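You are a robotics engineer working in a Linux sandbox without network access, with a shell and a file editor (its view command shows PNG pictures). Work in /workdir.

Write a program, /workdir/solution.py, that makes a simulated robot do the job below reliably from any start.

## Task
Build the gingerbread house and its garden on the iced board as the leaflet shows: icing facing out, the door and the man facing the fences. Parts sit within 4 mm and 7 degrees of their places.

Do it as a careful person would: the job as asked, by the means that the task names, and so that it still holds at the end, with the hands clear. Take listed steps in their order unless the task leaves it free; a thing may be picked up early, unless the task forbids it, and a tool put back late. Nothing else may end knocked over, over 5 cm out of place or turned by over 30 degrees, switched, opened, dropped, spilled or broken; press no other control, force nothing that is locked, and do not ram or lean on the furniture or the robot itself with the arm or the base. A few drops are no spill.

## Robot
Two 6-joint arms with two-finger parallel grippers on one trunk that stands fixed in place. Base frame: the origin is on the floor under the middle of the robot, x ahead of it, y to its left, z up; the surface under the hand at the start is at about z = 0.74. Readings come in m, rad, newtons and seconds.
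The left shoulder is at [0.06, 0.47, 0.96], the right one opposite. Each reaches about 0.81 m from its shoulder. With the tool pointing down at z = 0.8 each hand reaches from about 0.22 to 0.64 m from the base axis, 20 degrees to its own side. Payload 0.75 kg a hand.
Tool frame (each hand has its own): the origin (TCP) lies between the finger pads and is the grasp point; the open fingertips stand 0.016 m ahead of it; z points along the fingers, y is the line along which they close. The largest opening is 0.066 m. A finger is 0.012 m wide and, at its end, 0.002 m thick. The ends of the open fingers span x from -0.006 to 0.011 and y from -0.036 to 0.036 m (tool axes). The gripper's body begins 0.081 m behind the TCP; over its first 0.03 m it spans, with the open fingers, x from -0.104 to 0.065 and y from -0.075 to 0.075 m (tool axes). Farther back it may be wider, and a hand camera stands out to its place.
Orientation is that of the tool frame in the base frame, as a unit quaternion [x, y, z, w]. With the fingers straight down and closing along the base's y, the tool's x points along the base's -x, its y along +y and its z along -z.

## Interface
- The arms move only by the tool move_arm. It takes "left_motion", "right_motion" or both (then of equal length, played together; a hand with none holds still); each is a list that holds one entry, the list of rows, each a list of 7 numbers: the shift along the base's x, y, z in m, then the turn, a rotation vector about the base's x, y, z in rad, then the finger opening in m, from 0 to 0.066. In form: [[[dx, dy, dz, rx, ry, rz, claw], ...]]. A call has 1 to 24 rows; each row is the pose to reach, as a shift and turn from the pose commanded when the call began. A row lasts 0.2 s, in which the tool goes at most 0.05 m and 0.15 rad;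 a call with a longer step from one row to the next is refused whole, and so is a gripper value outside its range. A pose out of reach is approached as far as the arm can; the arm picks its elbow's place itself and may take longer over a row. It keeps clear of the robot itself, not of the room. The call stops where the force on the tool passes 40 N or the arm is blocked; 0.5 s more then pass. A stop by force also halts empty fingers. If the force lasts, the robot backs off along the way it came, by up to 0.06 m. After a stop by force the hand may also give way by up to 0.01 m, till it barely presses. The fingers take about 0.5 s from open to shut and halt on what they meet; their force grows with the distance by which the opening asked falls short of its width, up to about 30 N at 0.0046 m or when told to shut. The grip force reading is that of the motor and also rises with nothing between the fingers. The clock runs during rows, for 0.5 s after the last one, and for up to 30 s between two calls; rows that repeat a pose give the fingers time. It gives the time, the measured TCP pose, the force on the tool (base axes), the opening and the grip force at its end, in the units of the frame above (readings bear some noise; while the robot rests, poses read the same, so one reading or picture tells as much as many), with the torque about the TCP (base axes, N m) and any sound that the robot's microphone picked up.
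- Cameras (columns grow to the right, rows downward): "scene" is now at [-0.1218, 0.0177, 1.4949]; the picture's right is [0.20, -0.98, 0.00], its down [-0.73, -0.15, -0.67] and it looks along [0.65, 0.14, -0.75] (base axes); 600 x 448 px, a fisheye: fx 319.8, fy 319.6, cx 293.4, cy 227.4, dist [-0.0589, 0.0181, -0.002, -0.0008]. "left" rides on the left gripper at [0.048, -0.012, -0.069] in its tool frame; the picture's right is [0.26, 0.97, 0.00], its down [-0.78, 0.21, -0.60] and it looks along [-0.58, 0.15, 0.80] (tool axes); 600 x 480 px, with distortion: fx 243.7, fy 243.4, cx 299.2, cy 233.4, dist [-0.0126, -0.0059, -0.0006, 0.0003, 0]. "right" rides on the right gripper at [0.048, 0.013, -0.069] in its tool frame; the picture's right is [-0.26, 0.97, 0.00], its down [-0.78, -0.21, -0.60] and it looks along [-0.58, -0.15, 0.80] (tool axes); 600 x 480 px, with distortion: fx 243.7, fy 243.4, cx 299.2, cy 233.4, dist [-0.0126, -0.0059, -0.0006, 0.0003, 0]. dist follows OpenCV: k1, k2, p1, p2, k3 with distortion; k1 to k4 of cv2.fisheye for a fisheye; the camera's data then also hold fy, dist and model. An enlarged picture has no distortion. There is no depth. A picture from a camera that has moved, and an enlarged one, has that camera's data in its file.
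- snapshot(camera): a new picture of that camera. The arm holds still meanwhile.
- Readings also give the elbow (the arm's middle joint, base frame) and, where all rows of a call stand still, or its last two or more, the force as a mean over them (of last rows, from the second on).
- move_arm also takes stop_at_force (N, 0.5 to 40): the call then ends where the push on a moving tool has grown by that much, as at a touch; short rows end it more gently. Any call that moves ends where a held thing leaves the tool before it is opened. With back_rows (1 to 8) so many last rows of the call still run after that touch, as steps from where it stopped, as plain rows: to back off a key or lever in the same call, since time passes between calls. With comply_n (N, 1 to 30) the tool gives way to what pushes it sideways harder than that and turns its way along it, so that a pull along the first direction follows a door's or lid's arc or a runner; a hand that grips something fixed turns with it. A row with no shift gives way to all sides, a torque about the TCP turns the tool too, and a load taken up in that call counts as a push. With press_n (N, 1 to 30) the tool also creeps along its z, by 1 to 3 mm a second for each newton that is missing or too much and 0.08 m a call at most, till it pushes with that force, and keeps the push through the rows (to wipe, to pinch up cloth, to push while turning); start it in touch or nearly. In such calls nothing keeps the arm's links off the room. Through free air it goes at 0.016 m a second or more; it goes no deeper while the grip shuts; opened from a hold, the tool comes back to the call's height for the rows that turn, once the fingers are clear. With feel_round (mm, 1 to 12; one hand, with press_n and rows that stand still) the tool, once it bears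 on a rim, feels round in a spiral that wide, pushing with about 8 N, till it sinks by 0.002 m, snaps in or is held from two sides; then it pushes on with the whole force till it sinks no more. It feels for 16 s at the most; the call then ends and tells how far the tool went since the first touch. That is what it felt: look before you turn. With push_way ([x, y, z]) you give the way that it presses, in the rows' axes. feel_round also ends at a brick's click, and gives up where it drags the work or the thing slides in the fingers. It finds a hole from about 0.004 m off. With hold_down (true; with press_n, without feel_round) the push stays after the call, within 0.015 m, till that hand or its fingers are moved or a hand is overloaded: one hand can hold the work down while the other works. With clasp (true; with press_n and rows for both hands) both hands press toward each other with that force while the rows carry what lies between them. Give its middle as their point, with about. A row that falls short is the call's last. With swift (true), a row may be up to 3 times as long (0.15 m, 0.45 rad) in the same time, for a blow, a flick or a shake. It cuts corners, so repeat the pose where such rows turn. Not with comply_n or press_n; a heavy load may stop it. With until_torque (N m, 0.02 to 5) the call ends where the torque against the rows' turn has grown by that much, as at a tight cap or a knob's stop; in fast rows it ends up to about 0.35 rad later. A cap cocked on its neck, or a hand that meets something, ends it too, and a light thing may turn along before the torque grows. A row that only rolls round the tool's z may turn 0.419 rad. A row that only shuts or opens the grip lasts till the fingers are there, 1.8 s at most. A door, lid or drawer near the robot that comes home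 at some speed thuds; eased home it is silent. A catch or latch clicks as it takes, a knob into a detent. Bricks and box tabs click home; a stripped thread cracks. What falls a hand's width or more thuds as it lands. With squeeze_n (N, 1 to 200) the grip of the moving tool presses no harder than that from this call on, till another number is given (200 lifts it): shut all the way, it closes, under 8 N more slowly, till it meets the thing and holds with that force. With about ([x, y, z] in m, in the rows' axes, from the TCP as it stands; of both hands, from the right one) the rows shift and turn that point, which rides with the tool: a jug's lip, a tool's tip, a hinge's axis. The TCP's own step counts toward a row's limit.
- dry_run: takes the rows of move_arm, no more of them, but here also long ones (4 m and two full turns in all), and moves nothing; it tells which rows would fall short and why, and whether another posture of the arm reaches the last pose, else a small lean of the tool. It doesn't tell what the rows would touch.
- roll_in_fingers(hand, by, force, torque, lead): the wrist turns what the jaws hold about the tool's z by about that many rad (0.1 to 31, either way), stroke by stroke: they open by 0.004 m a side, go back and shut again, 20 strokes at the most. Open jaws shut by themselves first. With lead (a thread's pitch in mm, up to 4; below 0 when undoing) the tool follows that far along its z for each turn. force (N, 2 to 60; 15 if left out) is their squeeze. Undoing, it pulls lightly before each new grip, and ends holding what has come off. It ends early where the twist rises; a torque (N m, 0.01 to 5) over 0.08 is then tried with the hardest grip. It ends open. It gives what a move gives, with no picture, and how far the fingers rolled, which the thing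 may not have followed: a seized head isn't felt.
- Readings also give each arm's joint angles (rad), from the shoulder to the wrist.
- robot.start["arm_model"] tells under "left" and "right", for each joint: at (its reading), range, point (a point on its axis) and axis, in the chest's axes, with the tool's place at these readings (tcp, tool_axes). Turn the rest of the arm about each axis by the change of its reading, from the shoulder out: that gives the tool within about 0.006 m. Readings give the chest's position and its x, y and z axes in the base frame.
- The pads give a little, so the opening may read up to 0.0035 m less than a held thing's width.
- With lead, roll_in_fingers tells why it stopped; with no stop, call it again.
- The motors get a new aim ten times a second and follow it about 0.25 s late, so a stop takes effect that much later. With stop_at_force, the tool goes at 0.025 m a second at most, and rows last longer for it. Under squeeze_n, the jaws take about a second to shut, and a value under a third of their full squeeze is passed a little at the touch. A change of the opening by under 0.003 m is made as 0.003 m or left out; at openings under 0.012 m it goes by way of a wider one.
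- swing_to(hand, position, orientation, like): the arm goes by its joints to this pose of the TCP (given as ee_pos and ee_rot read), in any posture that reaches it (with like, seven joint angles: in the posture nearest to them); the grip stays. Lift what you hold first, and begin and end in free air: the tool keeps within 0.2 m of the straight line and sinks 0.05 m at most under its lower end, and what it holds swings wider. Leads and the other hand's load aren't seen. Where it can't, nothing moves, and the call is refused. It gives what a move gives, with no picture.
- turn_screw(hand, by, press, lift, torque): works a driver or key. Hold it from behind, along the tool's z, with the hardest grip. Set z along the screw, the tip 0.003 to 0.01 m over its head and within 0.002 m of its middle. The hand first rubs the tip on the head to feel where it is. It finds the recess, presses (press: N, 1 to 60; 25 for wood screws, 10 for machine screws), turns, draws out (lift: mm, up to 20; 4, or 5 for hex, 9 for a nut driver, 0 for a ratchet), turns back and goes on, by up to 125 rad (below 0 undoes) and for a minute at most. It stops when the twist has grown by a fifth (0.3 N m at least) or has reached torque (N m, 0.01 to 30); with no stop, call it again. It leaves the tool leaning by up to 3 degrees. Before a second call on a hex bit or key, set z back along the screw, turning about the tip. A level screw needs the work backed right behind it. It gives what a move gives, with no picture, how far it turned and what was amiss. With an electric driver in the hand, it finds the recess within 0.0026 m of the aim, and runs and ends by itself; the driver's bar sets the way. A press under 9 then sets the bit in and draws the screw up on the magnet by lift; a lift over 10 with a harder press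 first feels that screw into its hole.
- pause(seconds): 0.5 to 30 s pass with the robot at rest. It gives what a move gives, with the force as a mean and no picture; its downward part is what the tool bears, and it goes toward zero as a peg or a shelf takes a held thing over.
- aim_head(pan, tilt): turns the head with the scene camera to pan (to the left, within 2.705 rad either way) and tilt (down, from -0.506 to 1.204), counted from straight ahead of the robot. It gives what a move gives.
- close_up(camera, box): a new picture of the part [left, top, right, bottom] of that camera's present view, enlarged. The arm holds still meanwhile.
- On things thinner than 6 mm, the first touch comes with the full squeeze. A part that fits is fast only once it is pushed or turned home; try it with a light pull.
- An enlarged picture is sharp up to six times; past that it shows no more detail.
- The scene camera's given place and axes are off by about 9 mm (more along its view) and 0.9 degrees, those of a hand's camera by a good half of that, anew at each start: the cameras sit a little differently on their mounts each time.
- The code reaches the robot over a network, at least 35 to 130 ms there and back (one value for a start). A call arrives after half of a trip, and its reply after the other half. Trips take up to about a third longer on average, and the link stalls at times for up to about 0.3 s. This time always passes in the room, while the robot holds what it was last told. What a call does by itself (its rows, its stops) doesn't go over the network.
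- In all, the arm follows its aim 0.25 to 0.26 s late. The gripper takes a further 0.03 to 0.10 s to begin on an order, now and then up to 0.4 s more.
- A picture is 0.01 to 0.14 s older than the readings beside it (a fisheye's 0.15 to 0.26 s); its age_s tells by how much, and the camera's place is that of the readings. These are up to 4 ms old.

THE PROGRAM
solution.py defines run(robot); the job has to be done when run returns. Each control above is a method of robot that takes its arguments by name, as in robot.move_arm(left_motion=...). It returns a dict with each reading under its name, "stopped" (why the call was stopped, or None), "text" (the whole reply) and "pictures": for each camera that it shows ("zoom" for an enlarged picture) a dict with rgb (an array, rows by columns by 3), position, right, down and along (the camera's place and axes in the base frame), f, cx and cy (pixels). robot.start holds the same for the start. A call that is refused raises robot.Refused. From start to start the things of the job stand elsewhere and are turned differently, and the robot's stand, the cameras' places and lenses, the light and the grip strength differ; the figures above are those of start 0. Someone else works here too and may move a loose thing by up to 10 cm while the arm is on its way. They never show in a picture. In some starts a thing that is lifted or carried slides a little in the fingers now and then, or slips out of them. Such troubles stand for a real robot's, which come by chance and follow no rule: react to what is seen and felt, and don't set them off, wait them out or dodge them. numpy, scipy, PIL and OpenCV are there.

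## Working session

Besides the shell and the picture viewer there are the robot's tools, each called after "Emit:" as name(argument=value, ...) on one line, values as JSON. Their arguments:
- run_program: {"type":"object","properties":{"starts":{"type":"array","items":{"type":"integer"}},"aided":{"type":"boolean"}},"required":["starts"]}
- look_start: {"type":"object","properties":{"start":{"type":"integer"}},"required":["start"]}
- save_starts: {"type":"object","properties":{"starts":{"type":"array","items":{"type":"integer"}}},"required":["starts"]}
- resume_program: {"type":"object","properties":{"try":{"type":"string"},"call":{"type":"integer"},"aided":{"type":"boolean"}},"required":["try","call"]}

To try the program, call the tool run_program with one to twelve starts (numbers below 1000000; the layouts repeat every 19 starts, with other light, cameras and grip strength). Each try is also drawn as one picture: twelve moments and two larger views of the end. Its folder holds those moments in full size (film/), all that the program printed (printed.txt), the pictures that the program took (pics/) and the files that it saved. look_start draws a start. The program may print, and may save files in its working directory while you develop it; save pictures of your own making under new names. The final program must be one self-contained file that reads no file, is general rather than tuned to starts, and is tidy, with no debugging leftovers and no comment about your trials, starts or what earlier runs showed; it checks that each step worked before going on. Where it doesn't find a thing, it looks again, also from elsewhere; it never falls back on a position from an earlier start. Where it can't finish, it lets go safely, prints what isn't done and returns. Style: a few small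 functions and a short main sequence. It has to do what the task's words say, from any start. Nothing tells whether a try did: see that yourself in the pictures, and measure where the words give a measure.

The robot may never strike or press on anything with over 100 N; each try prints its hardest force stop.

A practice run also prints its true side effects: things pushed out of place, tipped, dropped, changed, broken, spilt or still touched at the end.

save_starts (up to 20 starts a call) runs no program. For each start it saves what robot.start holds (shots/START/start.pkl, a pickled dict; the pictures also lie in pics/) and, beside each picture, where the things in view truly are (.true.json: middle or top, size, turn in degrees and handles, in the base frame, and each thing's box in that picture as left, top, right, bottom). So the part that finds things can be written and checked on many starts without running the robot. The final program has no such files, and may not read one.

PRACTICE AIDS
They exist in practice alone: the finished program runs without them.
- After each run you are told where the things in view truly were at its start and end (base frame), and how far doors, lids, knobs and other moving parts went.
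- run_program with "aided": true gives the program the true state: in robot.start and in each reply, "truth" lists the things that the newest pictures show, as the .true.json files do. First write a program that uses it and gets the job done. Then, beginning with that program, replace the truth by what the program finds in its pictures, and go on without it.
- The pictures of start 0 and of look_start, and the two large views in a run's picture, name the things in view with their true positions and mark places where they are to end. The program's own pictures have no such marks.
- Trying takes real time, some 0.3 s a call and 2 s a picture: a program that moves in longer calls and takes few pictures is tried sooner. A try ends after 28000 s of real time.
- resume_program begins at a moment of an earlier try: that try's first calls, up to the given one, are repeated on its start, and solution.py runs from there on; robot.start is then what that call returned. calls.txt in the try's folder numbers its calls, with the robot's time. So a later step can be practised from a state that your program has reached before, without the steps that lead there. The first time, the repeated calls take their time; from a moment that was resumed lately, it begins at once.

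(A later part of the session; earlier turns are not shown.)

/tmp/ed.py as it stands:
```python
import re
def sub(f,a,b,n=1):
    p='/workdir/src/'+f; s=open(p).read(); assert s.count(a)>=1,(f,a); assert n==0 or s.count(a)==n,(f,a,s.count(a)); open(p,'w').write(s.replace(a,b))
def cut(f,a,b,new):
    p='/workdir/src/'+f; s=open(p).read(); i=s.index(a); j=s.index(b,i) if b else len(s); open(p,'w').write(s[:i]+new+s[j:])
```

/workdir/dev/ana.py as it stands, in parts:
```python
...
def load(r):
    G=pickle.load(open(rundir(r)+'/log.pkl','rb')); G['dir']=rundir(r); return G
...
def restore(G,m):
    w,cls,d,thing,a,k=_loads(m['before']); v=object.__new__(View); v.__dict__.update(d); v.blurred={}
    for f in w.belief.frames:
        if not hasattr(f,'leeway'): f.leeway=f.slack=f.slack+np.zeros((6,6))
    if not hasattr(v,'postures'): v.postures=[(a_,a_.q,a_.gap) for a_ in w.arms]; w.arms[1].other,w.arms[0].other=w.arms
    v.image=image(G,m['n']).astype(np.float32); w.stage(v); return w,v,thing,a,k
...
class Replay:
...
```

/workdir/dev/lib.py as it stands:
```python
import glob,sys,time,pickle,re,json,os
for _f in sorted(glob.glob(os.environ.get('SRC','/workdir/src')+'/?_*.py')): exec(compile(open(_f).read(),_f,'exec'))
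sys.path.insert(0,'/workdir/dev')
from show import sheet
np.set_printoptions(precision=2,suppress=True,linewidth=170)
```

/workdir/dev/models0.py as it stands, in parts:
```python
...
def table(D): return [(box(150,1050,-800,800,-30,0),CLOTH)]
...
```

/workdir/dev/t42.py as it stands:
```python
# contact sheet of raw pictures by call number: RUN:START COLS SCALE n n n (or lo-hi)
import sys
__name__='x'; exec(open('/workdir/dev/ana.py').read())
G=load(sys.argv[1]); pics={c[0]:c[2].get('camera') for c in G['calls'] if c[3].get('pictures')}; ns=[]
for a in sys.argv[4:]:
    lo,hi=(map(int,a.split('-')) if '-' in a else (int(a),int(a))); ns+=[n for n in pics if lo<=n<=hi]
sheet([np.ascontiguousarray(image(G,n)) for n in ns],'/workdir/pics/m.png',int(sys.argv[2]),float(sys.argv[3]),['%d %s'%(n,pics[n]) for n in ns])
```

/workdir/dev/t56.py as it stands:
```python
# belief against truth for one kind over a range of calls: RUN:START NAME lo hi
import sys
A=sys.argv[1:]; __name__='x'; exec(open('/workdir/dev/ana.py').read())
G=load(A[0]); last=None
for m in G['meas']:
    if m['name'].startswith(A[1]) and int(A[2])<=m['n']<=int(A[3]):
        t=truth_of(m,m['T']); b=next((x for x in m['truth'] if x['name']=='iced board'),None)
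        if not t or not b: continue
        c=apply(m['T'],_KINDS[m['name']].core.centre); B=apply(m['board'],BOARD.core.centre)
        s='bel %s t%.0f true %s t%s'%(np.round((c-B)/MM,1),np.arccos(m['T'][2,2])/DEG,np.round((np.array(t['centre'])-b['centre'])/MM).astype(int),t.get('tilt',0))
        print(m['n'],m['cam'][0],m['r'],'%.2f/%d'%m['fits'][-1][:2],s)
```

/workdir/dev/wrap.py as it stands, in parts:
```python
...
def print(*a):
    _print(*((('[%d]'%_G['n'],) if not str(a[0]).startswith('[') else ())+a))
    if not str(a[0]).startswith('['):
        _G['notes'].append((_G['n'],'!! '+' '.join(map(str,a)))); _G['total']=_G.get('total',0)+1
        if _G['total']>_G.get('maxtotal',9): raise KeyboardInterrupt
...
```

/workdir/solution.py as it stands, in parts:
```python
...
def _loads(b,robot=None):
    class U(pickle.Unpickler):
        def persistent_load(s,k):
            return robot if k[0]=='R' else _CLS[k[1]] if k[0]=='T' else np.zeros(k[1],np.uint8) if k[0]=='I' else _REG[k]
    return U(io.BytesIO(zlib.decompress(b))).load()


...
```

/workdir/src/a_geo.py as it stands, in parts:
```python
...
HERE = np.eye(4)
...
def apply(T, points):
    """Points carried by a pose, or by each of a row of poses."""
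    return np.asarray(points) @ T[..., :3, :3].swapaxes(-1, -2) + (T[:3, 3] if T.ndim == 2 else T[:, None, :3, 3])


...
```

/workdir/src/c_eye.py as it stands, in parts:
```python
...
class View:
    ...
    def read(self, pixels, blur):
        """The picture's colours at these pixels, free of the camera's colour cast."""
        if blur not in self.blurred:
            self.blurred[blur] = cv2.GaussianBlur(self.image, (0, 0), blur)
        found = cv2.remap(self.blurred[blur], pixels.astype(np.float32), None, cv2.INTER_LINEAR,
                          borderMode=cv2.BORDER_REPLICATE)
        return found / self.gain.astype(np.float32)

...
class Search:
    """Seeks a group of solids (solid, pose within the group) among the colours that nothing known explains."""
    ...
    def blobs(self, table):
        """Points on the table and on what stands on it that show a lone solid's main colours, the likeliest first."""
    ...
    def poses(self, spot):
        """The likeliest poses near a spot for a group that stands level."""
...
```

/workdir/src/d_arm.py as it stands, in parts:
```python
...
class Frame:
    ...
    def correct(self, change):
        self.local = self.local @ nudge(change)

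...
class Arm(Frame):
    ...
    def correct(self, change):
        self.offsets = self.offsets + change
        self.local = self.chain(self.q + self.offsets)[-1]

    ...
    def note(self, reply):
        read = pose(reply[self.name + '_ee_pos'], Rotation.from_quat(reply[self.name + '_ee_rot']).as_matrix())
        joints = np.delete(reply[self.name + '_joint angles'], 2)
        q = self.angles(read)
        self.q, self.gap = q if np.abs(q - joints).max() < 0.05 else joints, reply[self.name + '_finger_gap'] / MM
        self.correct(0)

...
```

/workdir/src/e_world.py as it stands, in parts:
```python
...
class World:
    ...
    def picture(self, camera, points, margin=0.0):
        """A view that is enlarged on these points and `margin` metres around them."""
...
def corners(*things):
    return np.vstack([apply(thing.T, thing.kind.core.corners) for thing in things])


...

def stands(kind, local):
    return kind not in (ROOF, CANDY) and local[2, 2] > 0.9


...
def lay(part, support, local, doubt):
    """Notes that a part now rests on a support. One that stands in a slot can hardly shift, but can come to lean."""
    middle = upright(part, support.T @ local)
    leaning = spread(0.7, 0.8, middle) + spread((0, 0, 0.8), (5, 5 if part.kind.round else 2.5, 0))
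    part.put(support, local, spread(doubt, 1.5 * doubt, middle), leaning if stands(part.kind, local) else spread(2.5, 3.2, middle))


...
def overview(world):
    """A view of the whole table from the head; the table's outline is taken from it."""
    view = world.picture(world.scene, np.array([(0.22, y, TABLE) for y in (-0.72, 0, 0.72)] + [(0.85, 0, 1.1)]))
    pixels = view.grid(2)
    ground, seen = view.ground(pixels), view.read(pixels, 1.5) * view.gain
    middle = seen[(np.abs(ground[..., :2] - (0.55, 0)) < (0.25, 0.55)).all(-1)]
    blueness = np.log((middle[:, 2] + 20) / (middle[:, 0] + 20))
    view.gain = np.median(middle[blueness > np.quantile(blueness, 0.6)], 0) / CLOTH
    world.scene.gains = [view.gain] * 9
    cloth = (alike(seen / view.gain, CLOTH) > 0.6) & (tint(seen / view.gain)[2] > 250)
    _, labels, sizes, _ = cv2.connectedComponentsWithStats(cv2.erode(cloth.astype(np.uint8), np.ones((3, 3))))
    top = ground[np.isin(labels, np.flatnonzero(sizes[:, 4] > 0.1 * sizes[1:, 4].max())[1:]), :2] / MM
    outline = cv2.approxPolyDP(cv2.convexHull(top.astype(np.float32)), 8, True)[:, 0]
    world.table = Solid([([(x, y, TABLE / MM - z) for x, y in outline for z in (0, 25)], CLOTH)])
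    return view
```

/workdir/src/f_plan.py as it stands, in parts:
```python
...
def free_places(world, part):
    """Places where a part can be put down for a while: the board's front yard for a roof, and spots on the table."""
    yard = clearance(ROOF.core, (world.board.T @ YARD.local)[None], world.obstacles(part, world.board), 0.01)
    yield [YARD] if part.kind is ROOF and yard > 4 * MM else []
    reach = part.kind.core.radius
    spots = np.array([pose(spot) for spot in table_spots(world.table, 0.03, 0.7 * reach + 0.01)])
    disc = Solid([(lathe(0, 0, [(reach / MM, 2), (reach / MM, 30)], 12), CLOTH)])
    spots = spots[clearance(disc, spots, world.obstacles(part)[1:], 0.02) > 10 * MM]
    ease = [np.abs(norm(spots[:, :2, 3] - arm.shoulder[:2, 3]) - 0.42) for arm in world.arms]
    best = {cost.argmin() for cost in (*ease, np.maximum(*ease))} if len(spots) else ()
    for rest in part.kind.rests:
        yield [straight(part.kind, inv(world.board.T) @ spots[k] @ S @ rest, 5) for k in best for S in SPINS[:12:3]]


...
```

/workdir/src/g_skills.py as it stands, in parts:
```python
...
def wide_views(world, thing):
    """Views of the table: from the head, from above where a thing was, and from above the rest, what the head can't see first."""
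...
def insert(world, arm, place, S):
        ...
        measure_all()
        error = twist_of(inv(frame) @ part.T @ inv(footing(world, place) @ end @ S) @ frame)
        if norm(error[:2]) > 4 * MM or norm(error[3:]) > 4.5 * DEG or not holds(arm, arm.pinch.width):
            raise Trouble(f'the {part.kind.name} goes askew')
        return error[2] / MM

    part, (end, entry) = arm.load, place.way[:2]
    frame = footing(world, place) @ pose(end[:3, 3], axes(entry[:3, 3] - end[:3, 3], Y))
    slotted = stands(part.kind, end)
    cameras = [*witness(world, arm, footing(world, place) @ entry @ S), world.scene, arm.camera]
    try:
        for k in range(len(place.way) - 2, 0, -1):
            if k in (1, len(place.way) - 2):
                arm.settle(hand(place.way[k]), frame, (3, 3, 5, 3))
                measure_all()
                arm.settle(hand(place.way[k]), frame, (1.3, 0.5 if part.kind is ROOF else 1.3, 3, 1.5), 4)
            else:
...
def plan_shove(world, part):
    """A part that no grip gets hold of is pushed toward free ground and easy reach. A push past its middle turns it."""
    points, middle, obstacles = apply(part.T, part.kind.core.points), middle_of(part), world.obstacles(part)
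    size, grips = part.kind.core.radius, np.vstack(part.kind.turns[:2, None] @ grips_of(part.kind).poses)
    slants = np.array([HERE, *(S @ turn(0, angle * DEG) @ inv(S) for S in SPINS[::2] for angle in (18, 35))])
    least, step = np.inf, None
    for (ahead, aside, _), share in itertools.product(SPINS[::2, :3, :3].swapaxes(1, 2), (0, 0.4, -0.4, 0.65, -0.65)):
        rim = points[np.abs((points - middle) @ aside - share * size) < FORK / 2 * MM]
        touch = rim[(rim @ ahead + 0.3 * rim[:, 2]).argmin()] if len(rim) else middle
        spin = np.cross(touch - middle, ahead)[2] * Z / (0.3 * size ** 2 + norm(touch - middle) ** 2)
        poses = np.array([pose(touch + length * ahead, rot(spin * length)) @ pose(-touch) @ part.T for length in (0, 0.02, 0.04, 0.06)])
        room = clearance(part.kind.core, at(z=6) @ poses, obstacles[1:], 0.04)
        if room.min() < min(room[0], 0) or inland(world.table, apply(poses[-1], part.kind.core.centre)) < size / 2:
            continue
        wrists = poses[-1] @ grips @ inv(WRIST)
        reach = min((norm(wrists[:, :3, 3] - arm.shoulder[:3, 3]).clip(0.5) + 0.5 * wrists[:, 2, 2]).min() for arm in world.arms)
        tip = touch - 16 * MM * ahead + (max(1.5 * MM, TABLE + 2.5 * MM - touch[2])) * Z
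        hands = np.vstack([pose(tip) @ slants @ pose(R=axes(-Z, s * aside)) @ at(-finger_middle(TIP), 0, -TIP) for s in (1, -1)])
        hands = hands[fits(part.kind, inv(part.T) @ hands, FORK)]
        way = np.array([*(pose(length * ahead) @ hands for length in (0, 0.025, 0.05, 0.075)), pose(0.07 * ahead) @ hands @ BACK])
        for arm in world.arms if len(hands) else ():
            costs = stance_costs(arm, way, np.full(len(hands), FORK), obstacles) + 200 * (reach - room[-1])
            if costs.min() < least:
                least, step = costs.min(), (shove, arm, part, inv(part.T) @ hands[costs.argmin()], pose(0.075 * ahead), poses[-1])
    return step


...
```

```bash
cd /workdir; sed -i 's/def stands(kind, local)/def on_foot(kind, local)/; s/leaning if stands(part.kind/leaning if on_foot(part.kind/' src/e_world.py; sed -i 's/slotted = stands(/slotted = on_foot(/' src/g_skills.py; cat > /tmp/d6.py <<'EOF'
__name__='x'; exec(open('/workdir/dev/ana.py').read())
G=load('17:122'); print([(n,t) for n,t in G['notes'] if 560<n<810])
w=_loads(G['cks'][max(n for n in G['cks'] if n<700)][1]); print(np.round(w.table.corners[::2,:2],3).tolist())
print([(c[0],c[2]['camera'][0]) for c in G['calls'] if 600<c[0]<806 and c[1]=='close_up' and any('yellow' in t['name'] for t in c[3].get('truth',()))])
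print([(c[0],c[2]['camera'][0]) for c in G['calls'] if 600<c[0]<806 and c[1]=='close_up' and c[2]['box'][2]-c[2]['box'][0]>400])
EOF
timeout 100 python /tmp/d6.py | cut -c1-700; grep -B0 -A17 "START 8" lay.txt | grep -i "lolli"; grep "lollipop" lay.txt | awk '{print $1,$3,$4,$5}' | sort -k2,2 | head -8
```

```text
[(805, "!! can't find the yellow lollipop")]
[[0.894, -0.598], [0.892, 0.656], [0.229, 0.665], [0.232, -0.612]]
[(603, 's'), (606, 'l'), (609, 'l'), (612, 'l'), (617, 's'), (620, 'r'), (623, 's'), (626, 'r'), (628, 'r'), (631, 'r'), (634, 's'), (637, 'r'), (639, 'r'), (641, 'r'), (645, 's'), (647, 'l'), (650, 'r'), (653, 'l'), (655, 's'), (658, 'l'), (661, 's'), (663, 'l'), (666, 'r'), (669, 'l'), (671, 's'), (674, 'l'), (677, 'l'), (679, 's'), (682, 'l'), (686, 'r'), (688, 'r'), (690, 's'), (693, 'r'), (697, 'l'), (700, 'r'), (702, 'r'), (705, 'l'), (708, 'l'), (711, 's'), (714, 'l'), (716, 'l'), (719, 'r'), (722, 'l'), (724, 's'), (726, 'l'), (728, 'l'), (731, 'l'), (737, 'r'), (740, 's'), (743, 'r'), (747, 'l'), (750, 'r'), (753, 'l'), (755, 's'), (758, 'l'), (760, 'l'), (763, 'l'), (768, 's'), (77
[(650, 'r'), (653, 'l'), (666, 'r'), (669, 'l'), (677, 'l'), (686, 'r'), (688, 'r'), (697, 'l'), (700, 'r'), (702, 'r'), (705, 'l'), (708, 'l'), (716, 'l'), (719, 'r'), (722, 'l'), (737, 'r'), (747, 'l'), (750, 'r'), (781, 'r'), (784, 'l'), (787, 'l'), (790, 'r'), (793, 'r')]
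   red lollipop               [0.525, -0.063, 0.752] [0.024, 0.024, 0.075] 28.0 90 [0.736, 0.769] {}
   yellow lollipop            [0.211, -0.173, 0.748] [0.024, 0.024, 0.075] -180.0 81 [0.726, 0.77] {}
yellow [0.211, -0.173, 0.748]
red [0.285, -0.368, 0.748]
red [0.313, -0.67, 0.748]
yellow [0.317, -0.382, 0.748]
red [0.329, -0.32, 0.755]
red [0.33, -0.262, 0.748]
red [0.337, -0.035, 0.748]
red [0.349, -0.207, 0.748]
```

```bash
cd /workdir; cat > /tmp/e6.py <<'EOF'
exec(open('/tmp/ed.py').read())
sub('e_world.py','''    outline = cv2.approxPolyDP(cv2.convexHull(top.astype(np.float32)), 8, True)[:, 0]
''','''    top[top[:, 0] < 245, 0] = 185  # the trunk hides the strip next to it
    outline = cv2.approxPolyDP(cv2.convexHull(top.astype(np.float32)), 8, True)[:, 0]
''')
sub('f_plan.py','0.7 * reach + 0.01)','0.7 * reach + 0.05)')
sub('g_skills.py','apply(poses[-1], part.kind.core.centre)) < size / 2:','apply(poses[-1], part.kind.core.centre)) < 0.07:')
EOF
python /tmp/e6.py; timeout 100 python dev/t42.py 17:122 4 0.6 650 653 666 669 677 686 688 697 700 702 705 708
```

```text
(no output)
```

View /workdir/pics/m.png

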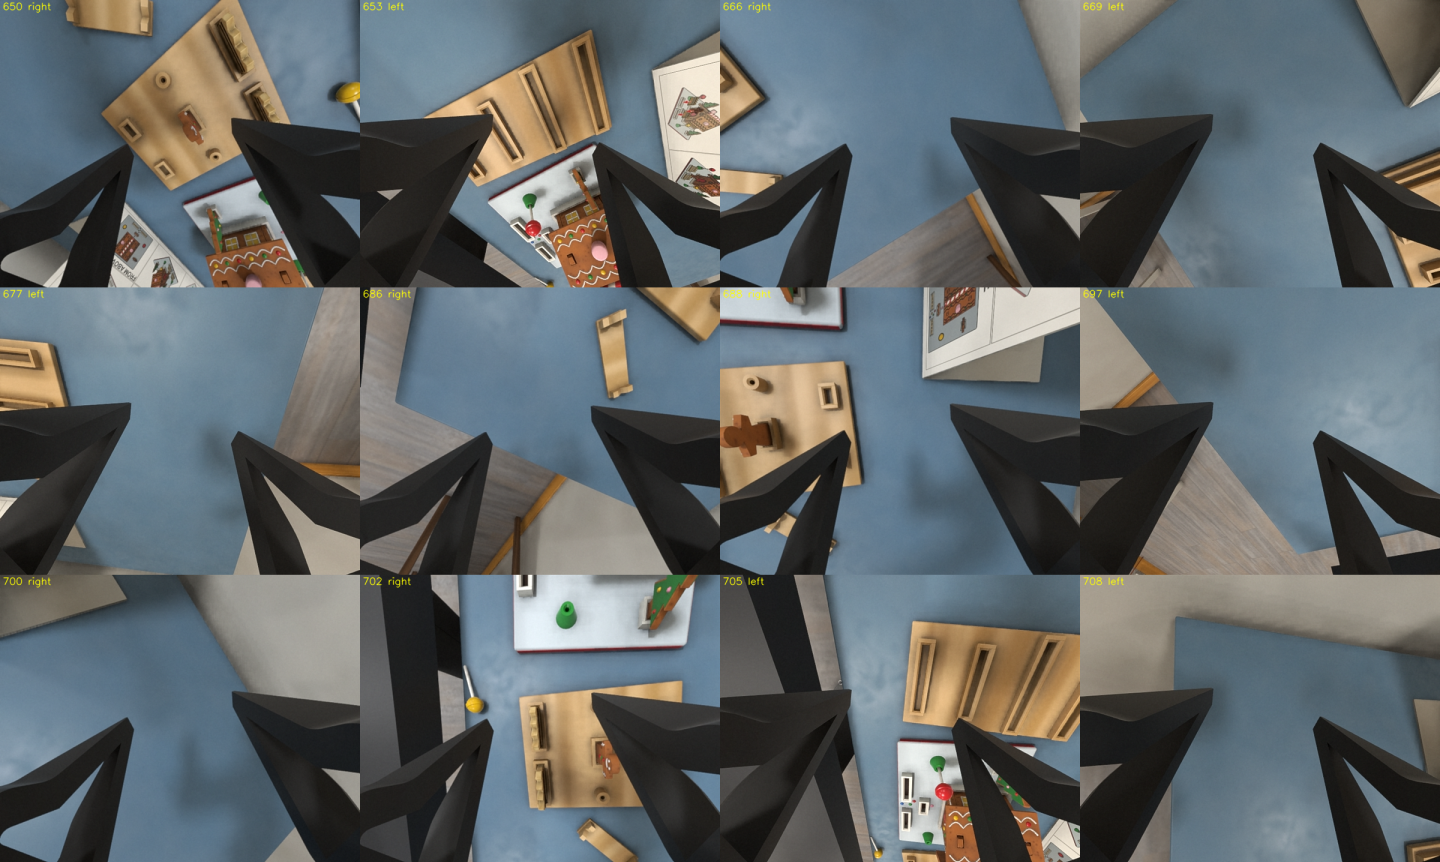

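```bash
cd /workdir; cat > /tmp/d7.py <<'EOF'
__name__='x'; exec(open('/workdir/dev/ana.py').read())
G=load('17:122'); m=[m for m in G['meas'] if m['n']<=702][-1]; w,v,*_=restore(G,m); print(m['n'])
part=next(t for t in w.things if t.kind is YELLOW_LOLLY); part.known=False
n=next(c[0] for c in G['calls'] if c[0]>600 and c[1]=='close_up' and c[2]['camera']=='scene' and c[2]['box'][2]-c[2]['box'][0]>300)
w.robot=Replay(G,n-1); w.lenses=w.robot.start['pictures']
for a in w.arms: a.q=a.home.copy(); a.correct(0)
view=overview(w); print(np.round(w.table.corners[::2,:2],3).tolist())
print([np.round(b,3) for b in itertools.islice(Search(view,[(part.kind.look,HERE)],2).blobs(w.table),5)])
for n in 650,702,705:
    c=next(c for c in G['calls'] if c[0]==n); mv=[x for x in G['calls'] if x[0]<n and x[1]=='move_arm'][-1]
    for a in w.arms: a.note(mv[3])
    w.robot=Replay(G,n-1); cam=next(a.camera for a in w.arms if a.name==c[2]['camera']); view=w.picture(cam,np.array([[0.3,0,0.74]]),0.25)
    print(n,[np.round(b,3) for b in itertools.islice(Search(view,[(part.kind.look,HERE)],2).blobs(w.table),5)])
# order of views
for a in w.arms: a.q=a.home.copy(); a.correct(0)
part.local=HERE
def park(*a): pass
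def overview(w): return None
def peer_at(w,spot): print(np.round(spot[:2],2),end=' ')
list(wide_views(w,part))
EOF
timeout 200 python /tmp/d7.py | cut -c1-700
```

```text
577
[[0.894, -0.598], [0.892, 0.656], [0.185, 0.668], [0.185, -0.612]]
[array([ 0.23, -0.2 ,  0.74])]
650 [array([ 0.21, -0.19,  0.75])]
702 [array([ 0.19, -0.02,  0.76]), array([ 0.18, -0.2 ,  0.75]), array([ 0.19, -0.24,  0.76]), array([ 0.18, -0.15,  0.74])]
705 [array([0.18, 0.35, 0.76]), array([ 0.21, -0.27,  0.74])]
[0.83 0.16] [ 0.83 -0.11] [0.55 0.02] [0.24 0.35] [ 0.24 -0.4 ] [ 0.22 -0.15] [0.21 0.11] [0.53 0.26] [0.23 0.57] [ 0.47 -0.28] [ 0.24 -0.56] [ 0.71 -0.26] [0.61 0.51] [ 0.61 -0.5 ] [0.79 0.41] [0.87 0.01] [ 0.82 -0.48] [0.44 0.33] [0.8 0.6] [0.47 0.54] [ 0.42 -0.37] [ 0.52 -0.16] [0.56 0.11] [ 0.87 -0.28] [ 0.47 -0.57] [0.8  0.28] 
```

```bash
cd /workdir; f(){ echo "== $1"; timeout 100 python dev/ana.py $1 tr2 $2 $3 2>&1 | cut -c1-130; }; f 17:115 462 490; f 17:122 305 326; f 17:127 96 140
```

```text
== 17:115
445:n463 l ro+1.0/450 e(3.9 0.4 -0.7) y-111/69 t0/0
446:n468 s ro*+0.5/323 e(3.4 -0.4 -1.4) y-111/69 t1/0
447:n469 l ro*+0.8/450 e(3.9 -0.2 -3.2) y-111/69 t1/0
#469 put_down left roof
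451:n471 s ic+0.8/229 do+0.9/450 wi_0.0/14 ro*+0.6/380 e(2.3 0.4 -1.4) y-91/89 t44/44
455:n472 l ic+0.6/163 do_0.0/0 wi_0.0/0 ro*+0.8/450 e(0.9 -0.2 -1.0) y-90/89 t44/44
459:n476 r ic+0.8/158 do+0.7/90 wi+0.8/79 ro*+0.6/450 e(0.3 -0.5 -1.2) y-91/88 t45/45
463:n477 s ic+0.8/236 do+0.9/450 wi_0.0/9 ro*+0.6/365 e(0.5 -0.5 -1.1) y-91/88 t45/45
467:n478 l icNO0.4/164 do_0.0/1 wi_0.9/17 ro*+0.8/450 e(0.6 0.5 -1.1) y-91/88 t45/45
#484 !! something holds the left hand back
#487 put_down left roof
471:n489 s ic+0.8/225 do+0.9/450 wi_0.0/13 ro*+0.7/384 e(0.8 -0.8 -1.1) y-91/88 t45/45
475:n490 l icNO0.4/175 do_0.0/0 wi_0.0/0 ro*+0.8/450 e(1.0 -0.8 -1.2) y-91/88 t45/45
== 17:122
327:n308 s ro*+0.7/450 e(0.7 -0.6 -0.1) y13/13 t2/0
328:n309 l ro*+0.6/450 e(-0.2 0.5 -1.1) y13/13 t2/0
#309 put_down left roof
332:n312 s ic+0.8/197 do+0.9/450 wi+1.0/47 ro*+0.6/405 e(0.3 -0.1 -0.9) y90/90 t44/43
336:n313 l ic+0.5/102 do_0.0/9 wi_0.0/0 ro*+0.6/450 e(1.2 -1.2 0.2) y90/90 t44/43
340:n317 r ic+0.8/209 do+0.8/50 wi+0.9/43 ro*+0.6/450 e(-0.5 -0.2 -0.7) y89/89 t45/43
344:n318 s ic+0.9/237 do+0.9/450 wi_0.9/22 ro*+0.6/450 e(-0.3 -0.3 -0.5) y89/89 t45/43
348:n319 l icNO0.4/67 do_0.0/12 wi_0.0/11 ro*+0.7/437 e(-0.3 -0.4 -0.5) y89/89 t45/43
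#325 !! something holds the left hand back
== 17:127
46:n100 r ic+0.6/358 wi*+0.9/209 e(0.4 -0.4 -1.1) y90/90 t1/1
48:n101 s ic+0.8/220 wi*+1.0/85 e(0.3 -1.0 -1.2) y90/90 t1/1
50:n102 l ic+0.6/342 wi*+0.7/200 e(0.3 -1.0 -1.3) y90/90 t1/1
52:n104 r ic+0.9/349 wi*+0.9/187 e(-0.2 -0.3 0.2) y90/90 t4/4
54:n105 s ic+0.8/218 wi*+1.0/81 e(-0.4 -0.3 -0.8) y90/90 t4/4
56:n106 l ic+0.6/367 wi*+0.6/201 e(-0.3 -0.3 -1.0) y90/90 t4/4
58:n108 r ic+0.9/368 wi*+0.9/170 e(0.4 -0.1 -0.5) y90/90 t3/3
60:n109 s ic+0.8/219 wi*+1.0/76 e(-0.2 -0.4 -0.5) y90/90 t3/3
62:n110 l ic+0.7/344 wi*+0.7/182 e(0.1 -0.4 -0.8) y90/90 t3/3
#110 !! the left arm can't reach
#113 put_down left window gable
64:n116 s ic+0.8/445 wi*+1.0/191 e(3.0 -1.8 2.1) y90/90 t4/2
66:n117 l icNO0.5/449 wi*+0.8/191 e(3.0 -2.8 3.2) y90/90 t4/2
68:n121 r ic+1.0/450 wi*+0.7/193 e(2.2 -0.7 -0.4) y90/90 t4/3
70:n122 s ic+0.9/140 wi*+0.5/122 e(0.5 -0.4 -0.4) y88/90 t5/3
72:n123 l ic+0.5/418 wi*+0.7/184 e(1.0 -0.3 -1.2) y90/90 t4/3
74:n127 r ic+0.9/450 wi*+0.9/191 e(0.4 -0.4 -1.2) y90/90 t4/5
76:n128 s ic+0.9/146 wi*+0.9/104 e(-0.6 -0.1 -2.0) y89/90 t4/5
78:n129 l icNO0.5/402 wi*+0.6/187 e(-0.2 -0.1 -2.5) y90/90 t4/4
80:n131 r ic+1.0/450 wi*+0.9/178 e(-0.2 -0.4 -1.1) y90/90 t5/5
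82:n132 s ic+0.9/129 wi*+0.9/95 e(-0.4 -0.4 -1.1) y90/90 t5/5
84:n133 l ic+0.5/399 wi*+0.7/176 e(-0.1 -0.4 -1.3) y90/90 t4/5
86:n135 r ic+0.9/450 wi*+0.9/190 e(-0.3 0.3 -1.1) y90/90 t4/4
88:n136 s ic+0.9/124 wi*+0.9/110 e(-0.4 0.2 -1.1) y90/90 t4/4
90:n137 l ic+0.6/393 wi*+0.8/178 e(-0.3 0.2 -1.1) y90/90 t4/4
#139 !! the window gable doesn't go in
```

```bash
cd /workdir; timeout 100 python dev/t56.py 17:128 tree 440 780 | cut -c1-90 | grep -v "bel \[[-0-9. ]* -1[01][0-9]\.\|bel \[[-0-9. ]* -[23][0-9][0-9]\." | tail -22; f(){ echo "== $1"; timeout 100 python dev/ana.py $1 tr2 $2 $3 2>&1 | cut -c1-130; }; f 17:131 655 700
```

```text
448 s True 0.79/379 bel [-134.   111.3  175.6] t29 true [-133  112  175] t30
449 r False 0.47/208 bel [-134.   111.3  175.6] t29 true [-133  112  175] t30
451 l True 0.69/219 bel [-134.7  111.2  174.3] t29 true [-134  111  174] t30
453 l True 0.77/265 bel [-134.4  111.1  173.2] t29 true [-134  111  173] t30
460 s True 0.81/371 bel [-134.   109.6  173. ] t29 true [-133  110  172] t29
461 l True 0.59/274 bel [-133.8  109.6  172.7] t29 true [-133  110  172] t29
464 s True 0.73/319 bel [ 60.6 114.4  83.9] t1 true [ 62 113  82] t1
465 l False 0.49/283 bel [ 60.4 114.3  84. ] t0 true [ 62 113  82] t1
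469 r True 0.72/334 bel [ 58.2 115.7  55.5] t0 true [ 59 115  54] t0
470 s None 0.50/16 bel [ 58.2 115.7  55.5] t0 true [ 59 115  54] t0
471 l True 0.61/224 bel [ 58.2 115.6  55.4] t0 true [ 59 115  54] t0
473 r True 0.68/312 bel [ 59.9 115.4  44.9] t0 true [ 61 115  44] t0
474 s None 0.64/22 bel [ 59.9 115.4  44.9] t0 true [ 61 115  44] t0
475 l True 0.54/207 bel [ 59.8 115.5  44.8] t0 true [ 61 115  44] t0
477 r True 0.68/306 bel [ 60.5 115.   40.3] t0 true [ 61 114  40] t0
478 s None 0.67/24 bel [ 60.5 115.   40.3] t0 true [ 61 114  40] t0
479 l False 0.46/189 bel [ 60.5 115.   40.3] t0 true [ 61 114  40] t1
483 l True 0.80/152 bel [ 56.4 115.8  38.5] t6 true [ 56 115  40] t6
643 s True 0.72/355 bel [ 56.7 116.1  39.2] t6 true [ 56 115  40] t6
766 s True 0.71/356 bel [ 56.7 116.1  39.2] t6 true [ 56 115  40] t6
== 17:131
573:n655 l ic+0.7/450 tr*+0.5/230 e(0.3 -0.1 0.7) y-90/-91 t1/1
575:n658 r ic+0.6/101 tr*+0.7/336 e(0.0 -0.1 -0.5) y-90/-91 t0/0
577:n659 s ic+0.9/49 tr*+0.7/201 e(0.1 -0.1 -0.5) y-90/-91 t0/0
579:n660 l ic+0.7/423 tr*+0.5/206 e(0.2 -0.1 -0.5) y-90/-91 t0/0
581:n662 r ic+0.6/103 tr*+0.7/333 e(1.4 -0.1 -0.6) y-90/-91 t0/0
583:n663 s ic+0.8/51 tr*+0.7/202 e(1.4 -0.1 -0.6) y-90/-91 t0/0
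585:n664 l ic+0.6/421 tr*+0.6/206 e(1.4 -0.1 -0.7) y-90/-91 t0/0
587:n666 r ic+0.6/101 tr*+0.8/331 e(1.3 -0.0 -0.9) y-90/-91 t0/0
589:n667 s ic+0.8/52 tr*+0.7/206 e(1.4 -0.1 -0.8) y-90/-91 t0/0
591:n668 l ic+0.6/423 tr*+0.6/194 e(1.4 -0.1 -0.9) y-90/-91 t0/0
#670 !! the tree doesn't go in
#673 put_down left tree
593:n675 s ic+0.9/183 tr*+0.8/310 e(1.6 -0.2 -0.5) y-90/-91 t1/0
595:n676 l ic+0.7/399 tr*+0.5/244 e(1.6 -0.2 -0.5) y-90/-91 t1/0
597:n680 r ic+0.8/84 tr*+0.8/341 e(1.1 -0.1 -0.9) y-90/-91 t0/0
599:n681 s ic+0.9/45 tr*+0.7/220 e(1.1 0.1 0.1) y-90/-91 t0/0
601:n682 l ic+0.8/450 tr*+0.5/233 e(1.1 0.1 -0.0) y-90/-91 t0/0
603:n684 r ic+0.6/98 tr*+0.8/319 e(1.6 -0.5 -0.2) y-90/-91 t0/1
605:n685 s ic+0.9/43 tr*+0.7/195 e(1.7 -0.5 -0.2) y-90/-91 t0/1
607:n686 l ic+0.6/438 tr*NO0.5/280 e(1.7 -0.5 -0.2) y-90/-91 t0/1
609:n688 r ic+0.5/94 tr*+0.7/340 e(1.1 0.2 -1.2) y-90/-91 t0/0
611:n689 s ic+0.9/45 tr*+0.7/196 e(1.1 0.2 -1.2) y-90/-91 t0/0
613:n690 l ic+0.6/422 tr*NO0.5/218 e(1.1 0.2 -1.1) y-90/-91 t0/0
615:n692 r ic+0.6/93 tr*+0.7/340 e(1.2 0.1 -1.0) y-90/-91 t0/0
617:n693 s ic+0.9/45 tr*+0.7/199 e(1.2 0.1 -1.0) y-90/-91 t0/0
619:n694 l ic+0.7/434 tr*NO0.5/202 e(1.2 0.1 -1.0) y-90/-91 t0/0
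#696 !! the tree doesn't go in
#699 put_down left tree
```

```bash
cd /workdir && ls && wc -l src/*.py && ls dev old && diff -rq src old/src_6
```

```text
dev
lay.py
lay.txt
mont.py
old
pics
runs
shots
solution.py
src
start0
   242 src/a_geo.py
   279 src/b_shapes.py
   356 src/c_eye.py
   228 src/d_arm.py
   205 src/e_world.py
   224 src/f_plan.py
   539 src/g_skills.py
  2073 total
dev:
ana.py
arm12.pkl
arm13.pkl
arm4.pkl
arm8.pkl
ba.py
base0.py
build.py
devlib.py
e1.py
e2.py
fing.pkl
j1.py
keep.py
lib.py
loc_14_37.pkl
loc_14_50.pkl
loc_14_51.pkl
loc_14_52.pkl
loc_14_57.pkl
loc_14_59.pkl
loc_14_62.pkl
loc_14_64.pkl
loc_14_65.pkl
loc_14_68.pkl
loc_14_80.pkl
loc_14_85.pkl
lolly.pkl
mock.py
models0.py
p1_geo.py
p2_solid.py
p4_eye.py
rect.py
reg.py
reg2.py
show.py
smoke.py
t1.py
t10.py
t11.py
t12.py
t13.py
t14.py
t15.py
t16.py
t17.py
t18.py
t19.py
t2.py
t20.py
t21.py
t22.py
t23.py
t24.py
t25.py
t26.py
t27.py
t28.py
t29.py
t3.py
t30.py
t31.py
t32.py
t33.py
t34.py
t35.py
t36.py
t37.py
t38.py
t39.py
t4.py
t40.py
t41.py
t42.py
t43.py
t44.py
t45.py
t46.py
t47.py
t48.py
t49.py
t5.py
t50.py
t51.py
t52.py
t53.py
t54.py
t55.py
t56.py
t57.py
t58.py
t58s.py
t6.py
t7.py
t8.py
t9.py
wrap.py
x1.py
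x2.py
x3.py
x4.py
x5.py

old:
ba2.pkl
ba4.pkl
ba5.pkl
explore_solution.py
o1.txt
o2.txt
src_0
src_1
src_2
src_3
src_4
src_5
src_6
t1.py
t10.py
t11.py
t12.py
t13.py
t14.py
t15.py
t16.py
t17.py
t2.py
t3.py
t4.py
t5.py
t6.py
t7.py
t8.py
t9.py
Files src/e_world.py and old/src_6/e_world.py differ
Files src/f_plan.py and old/src_6/f_plan.py differ
Files src/g_skills.py and old/src_6/g_skills.py differ
```

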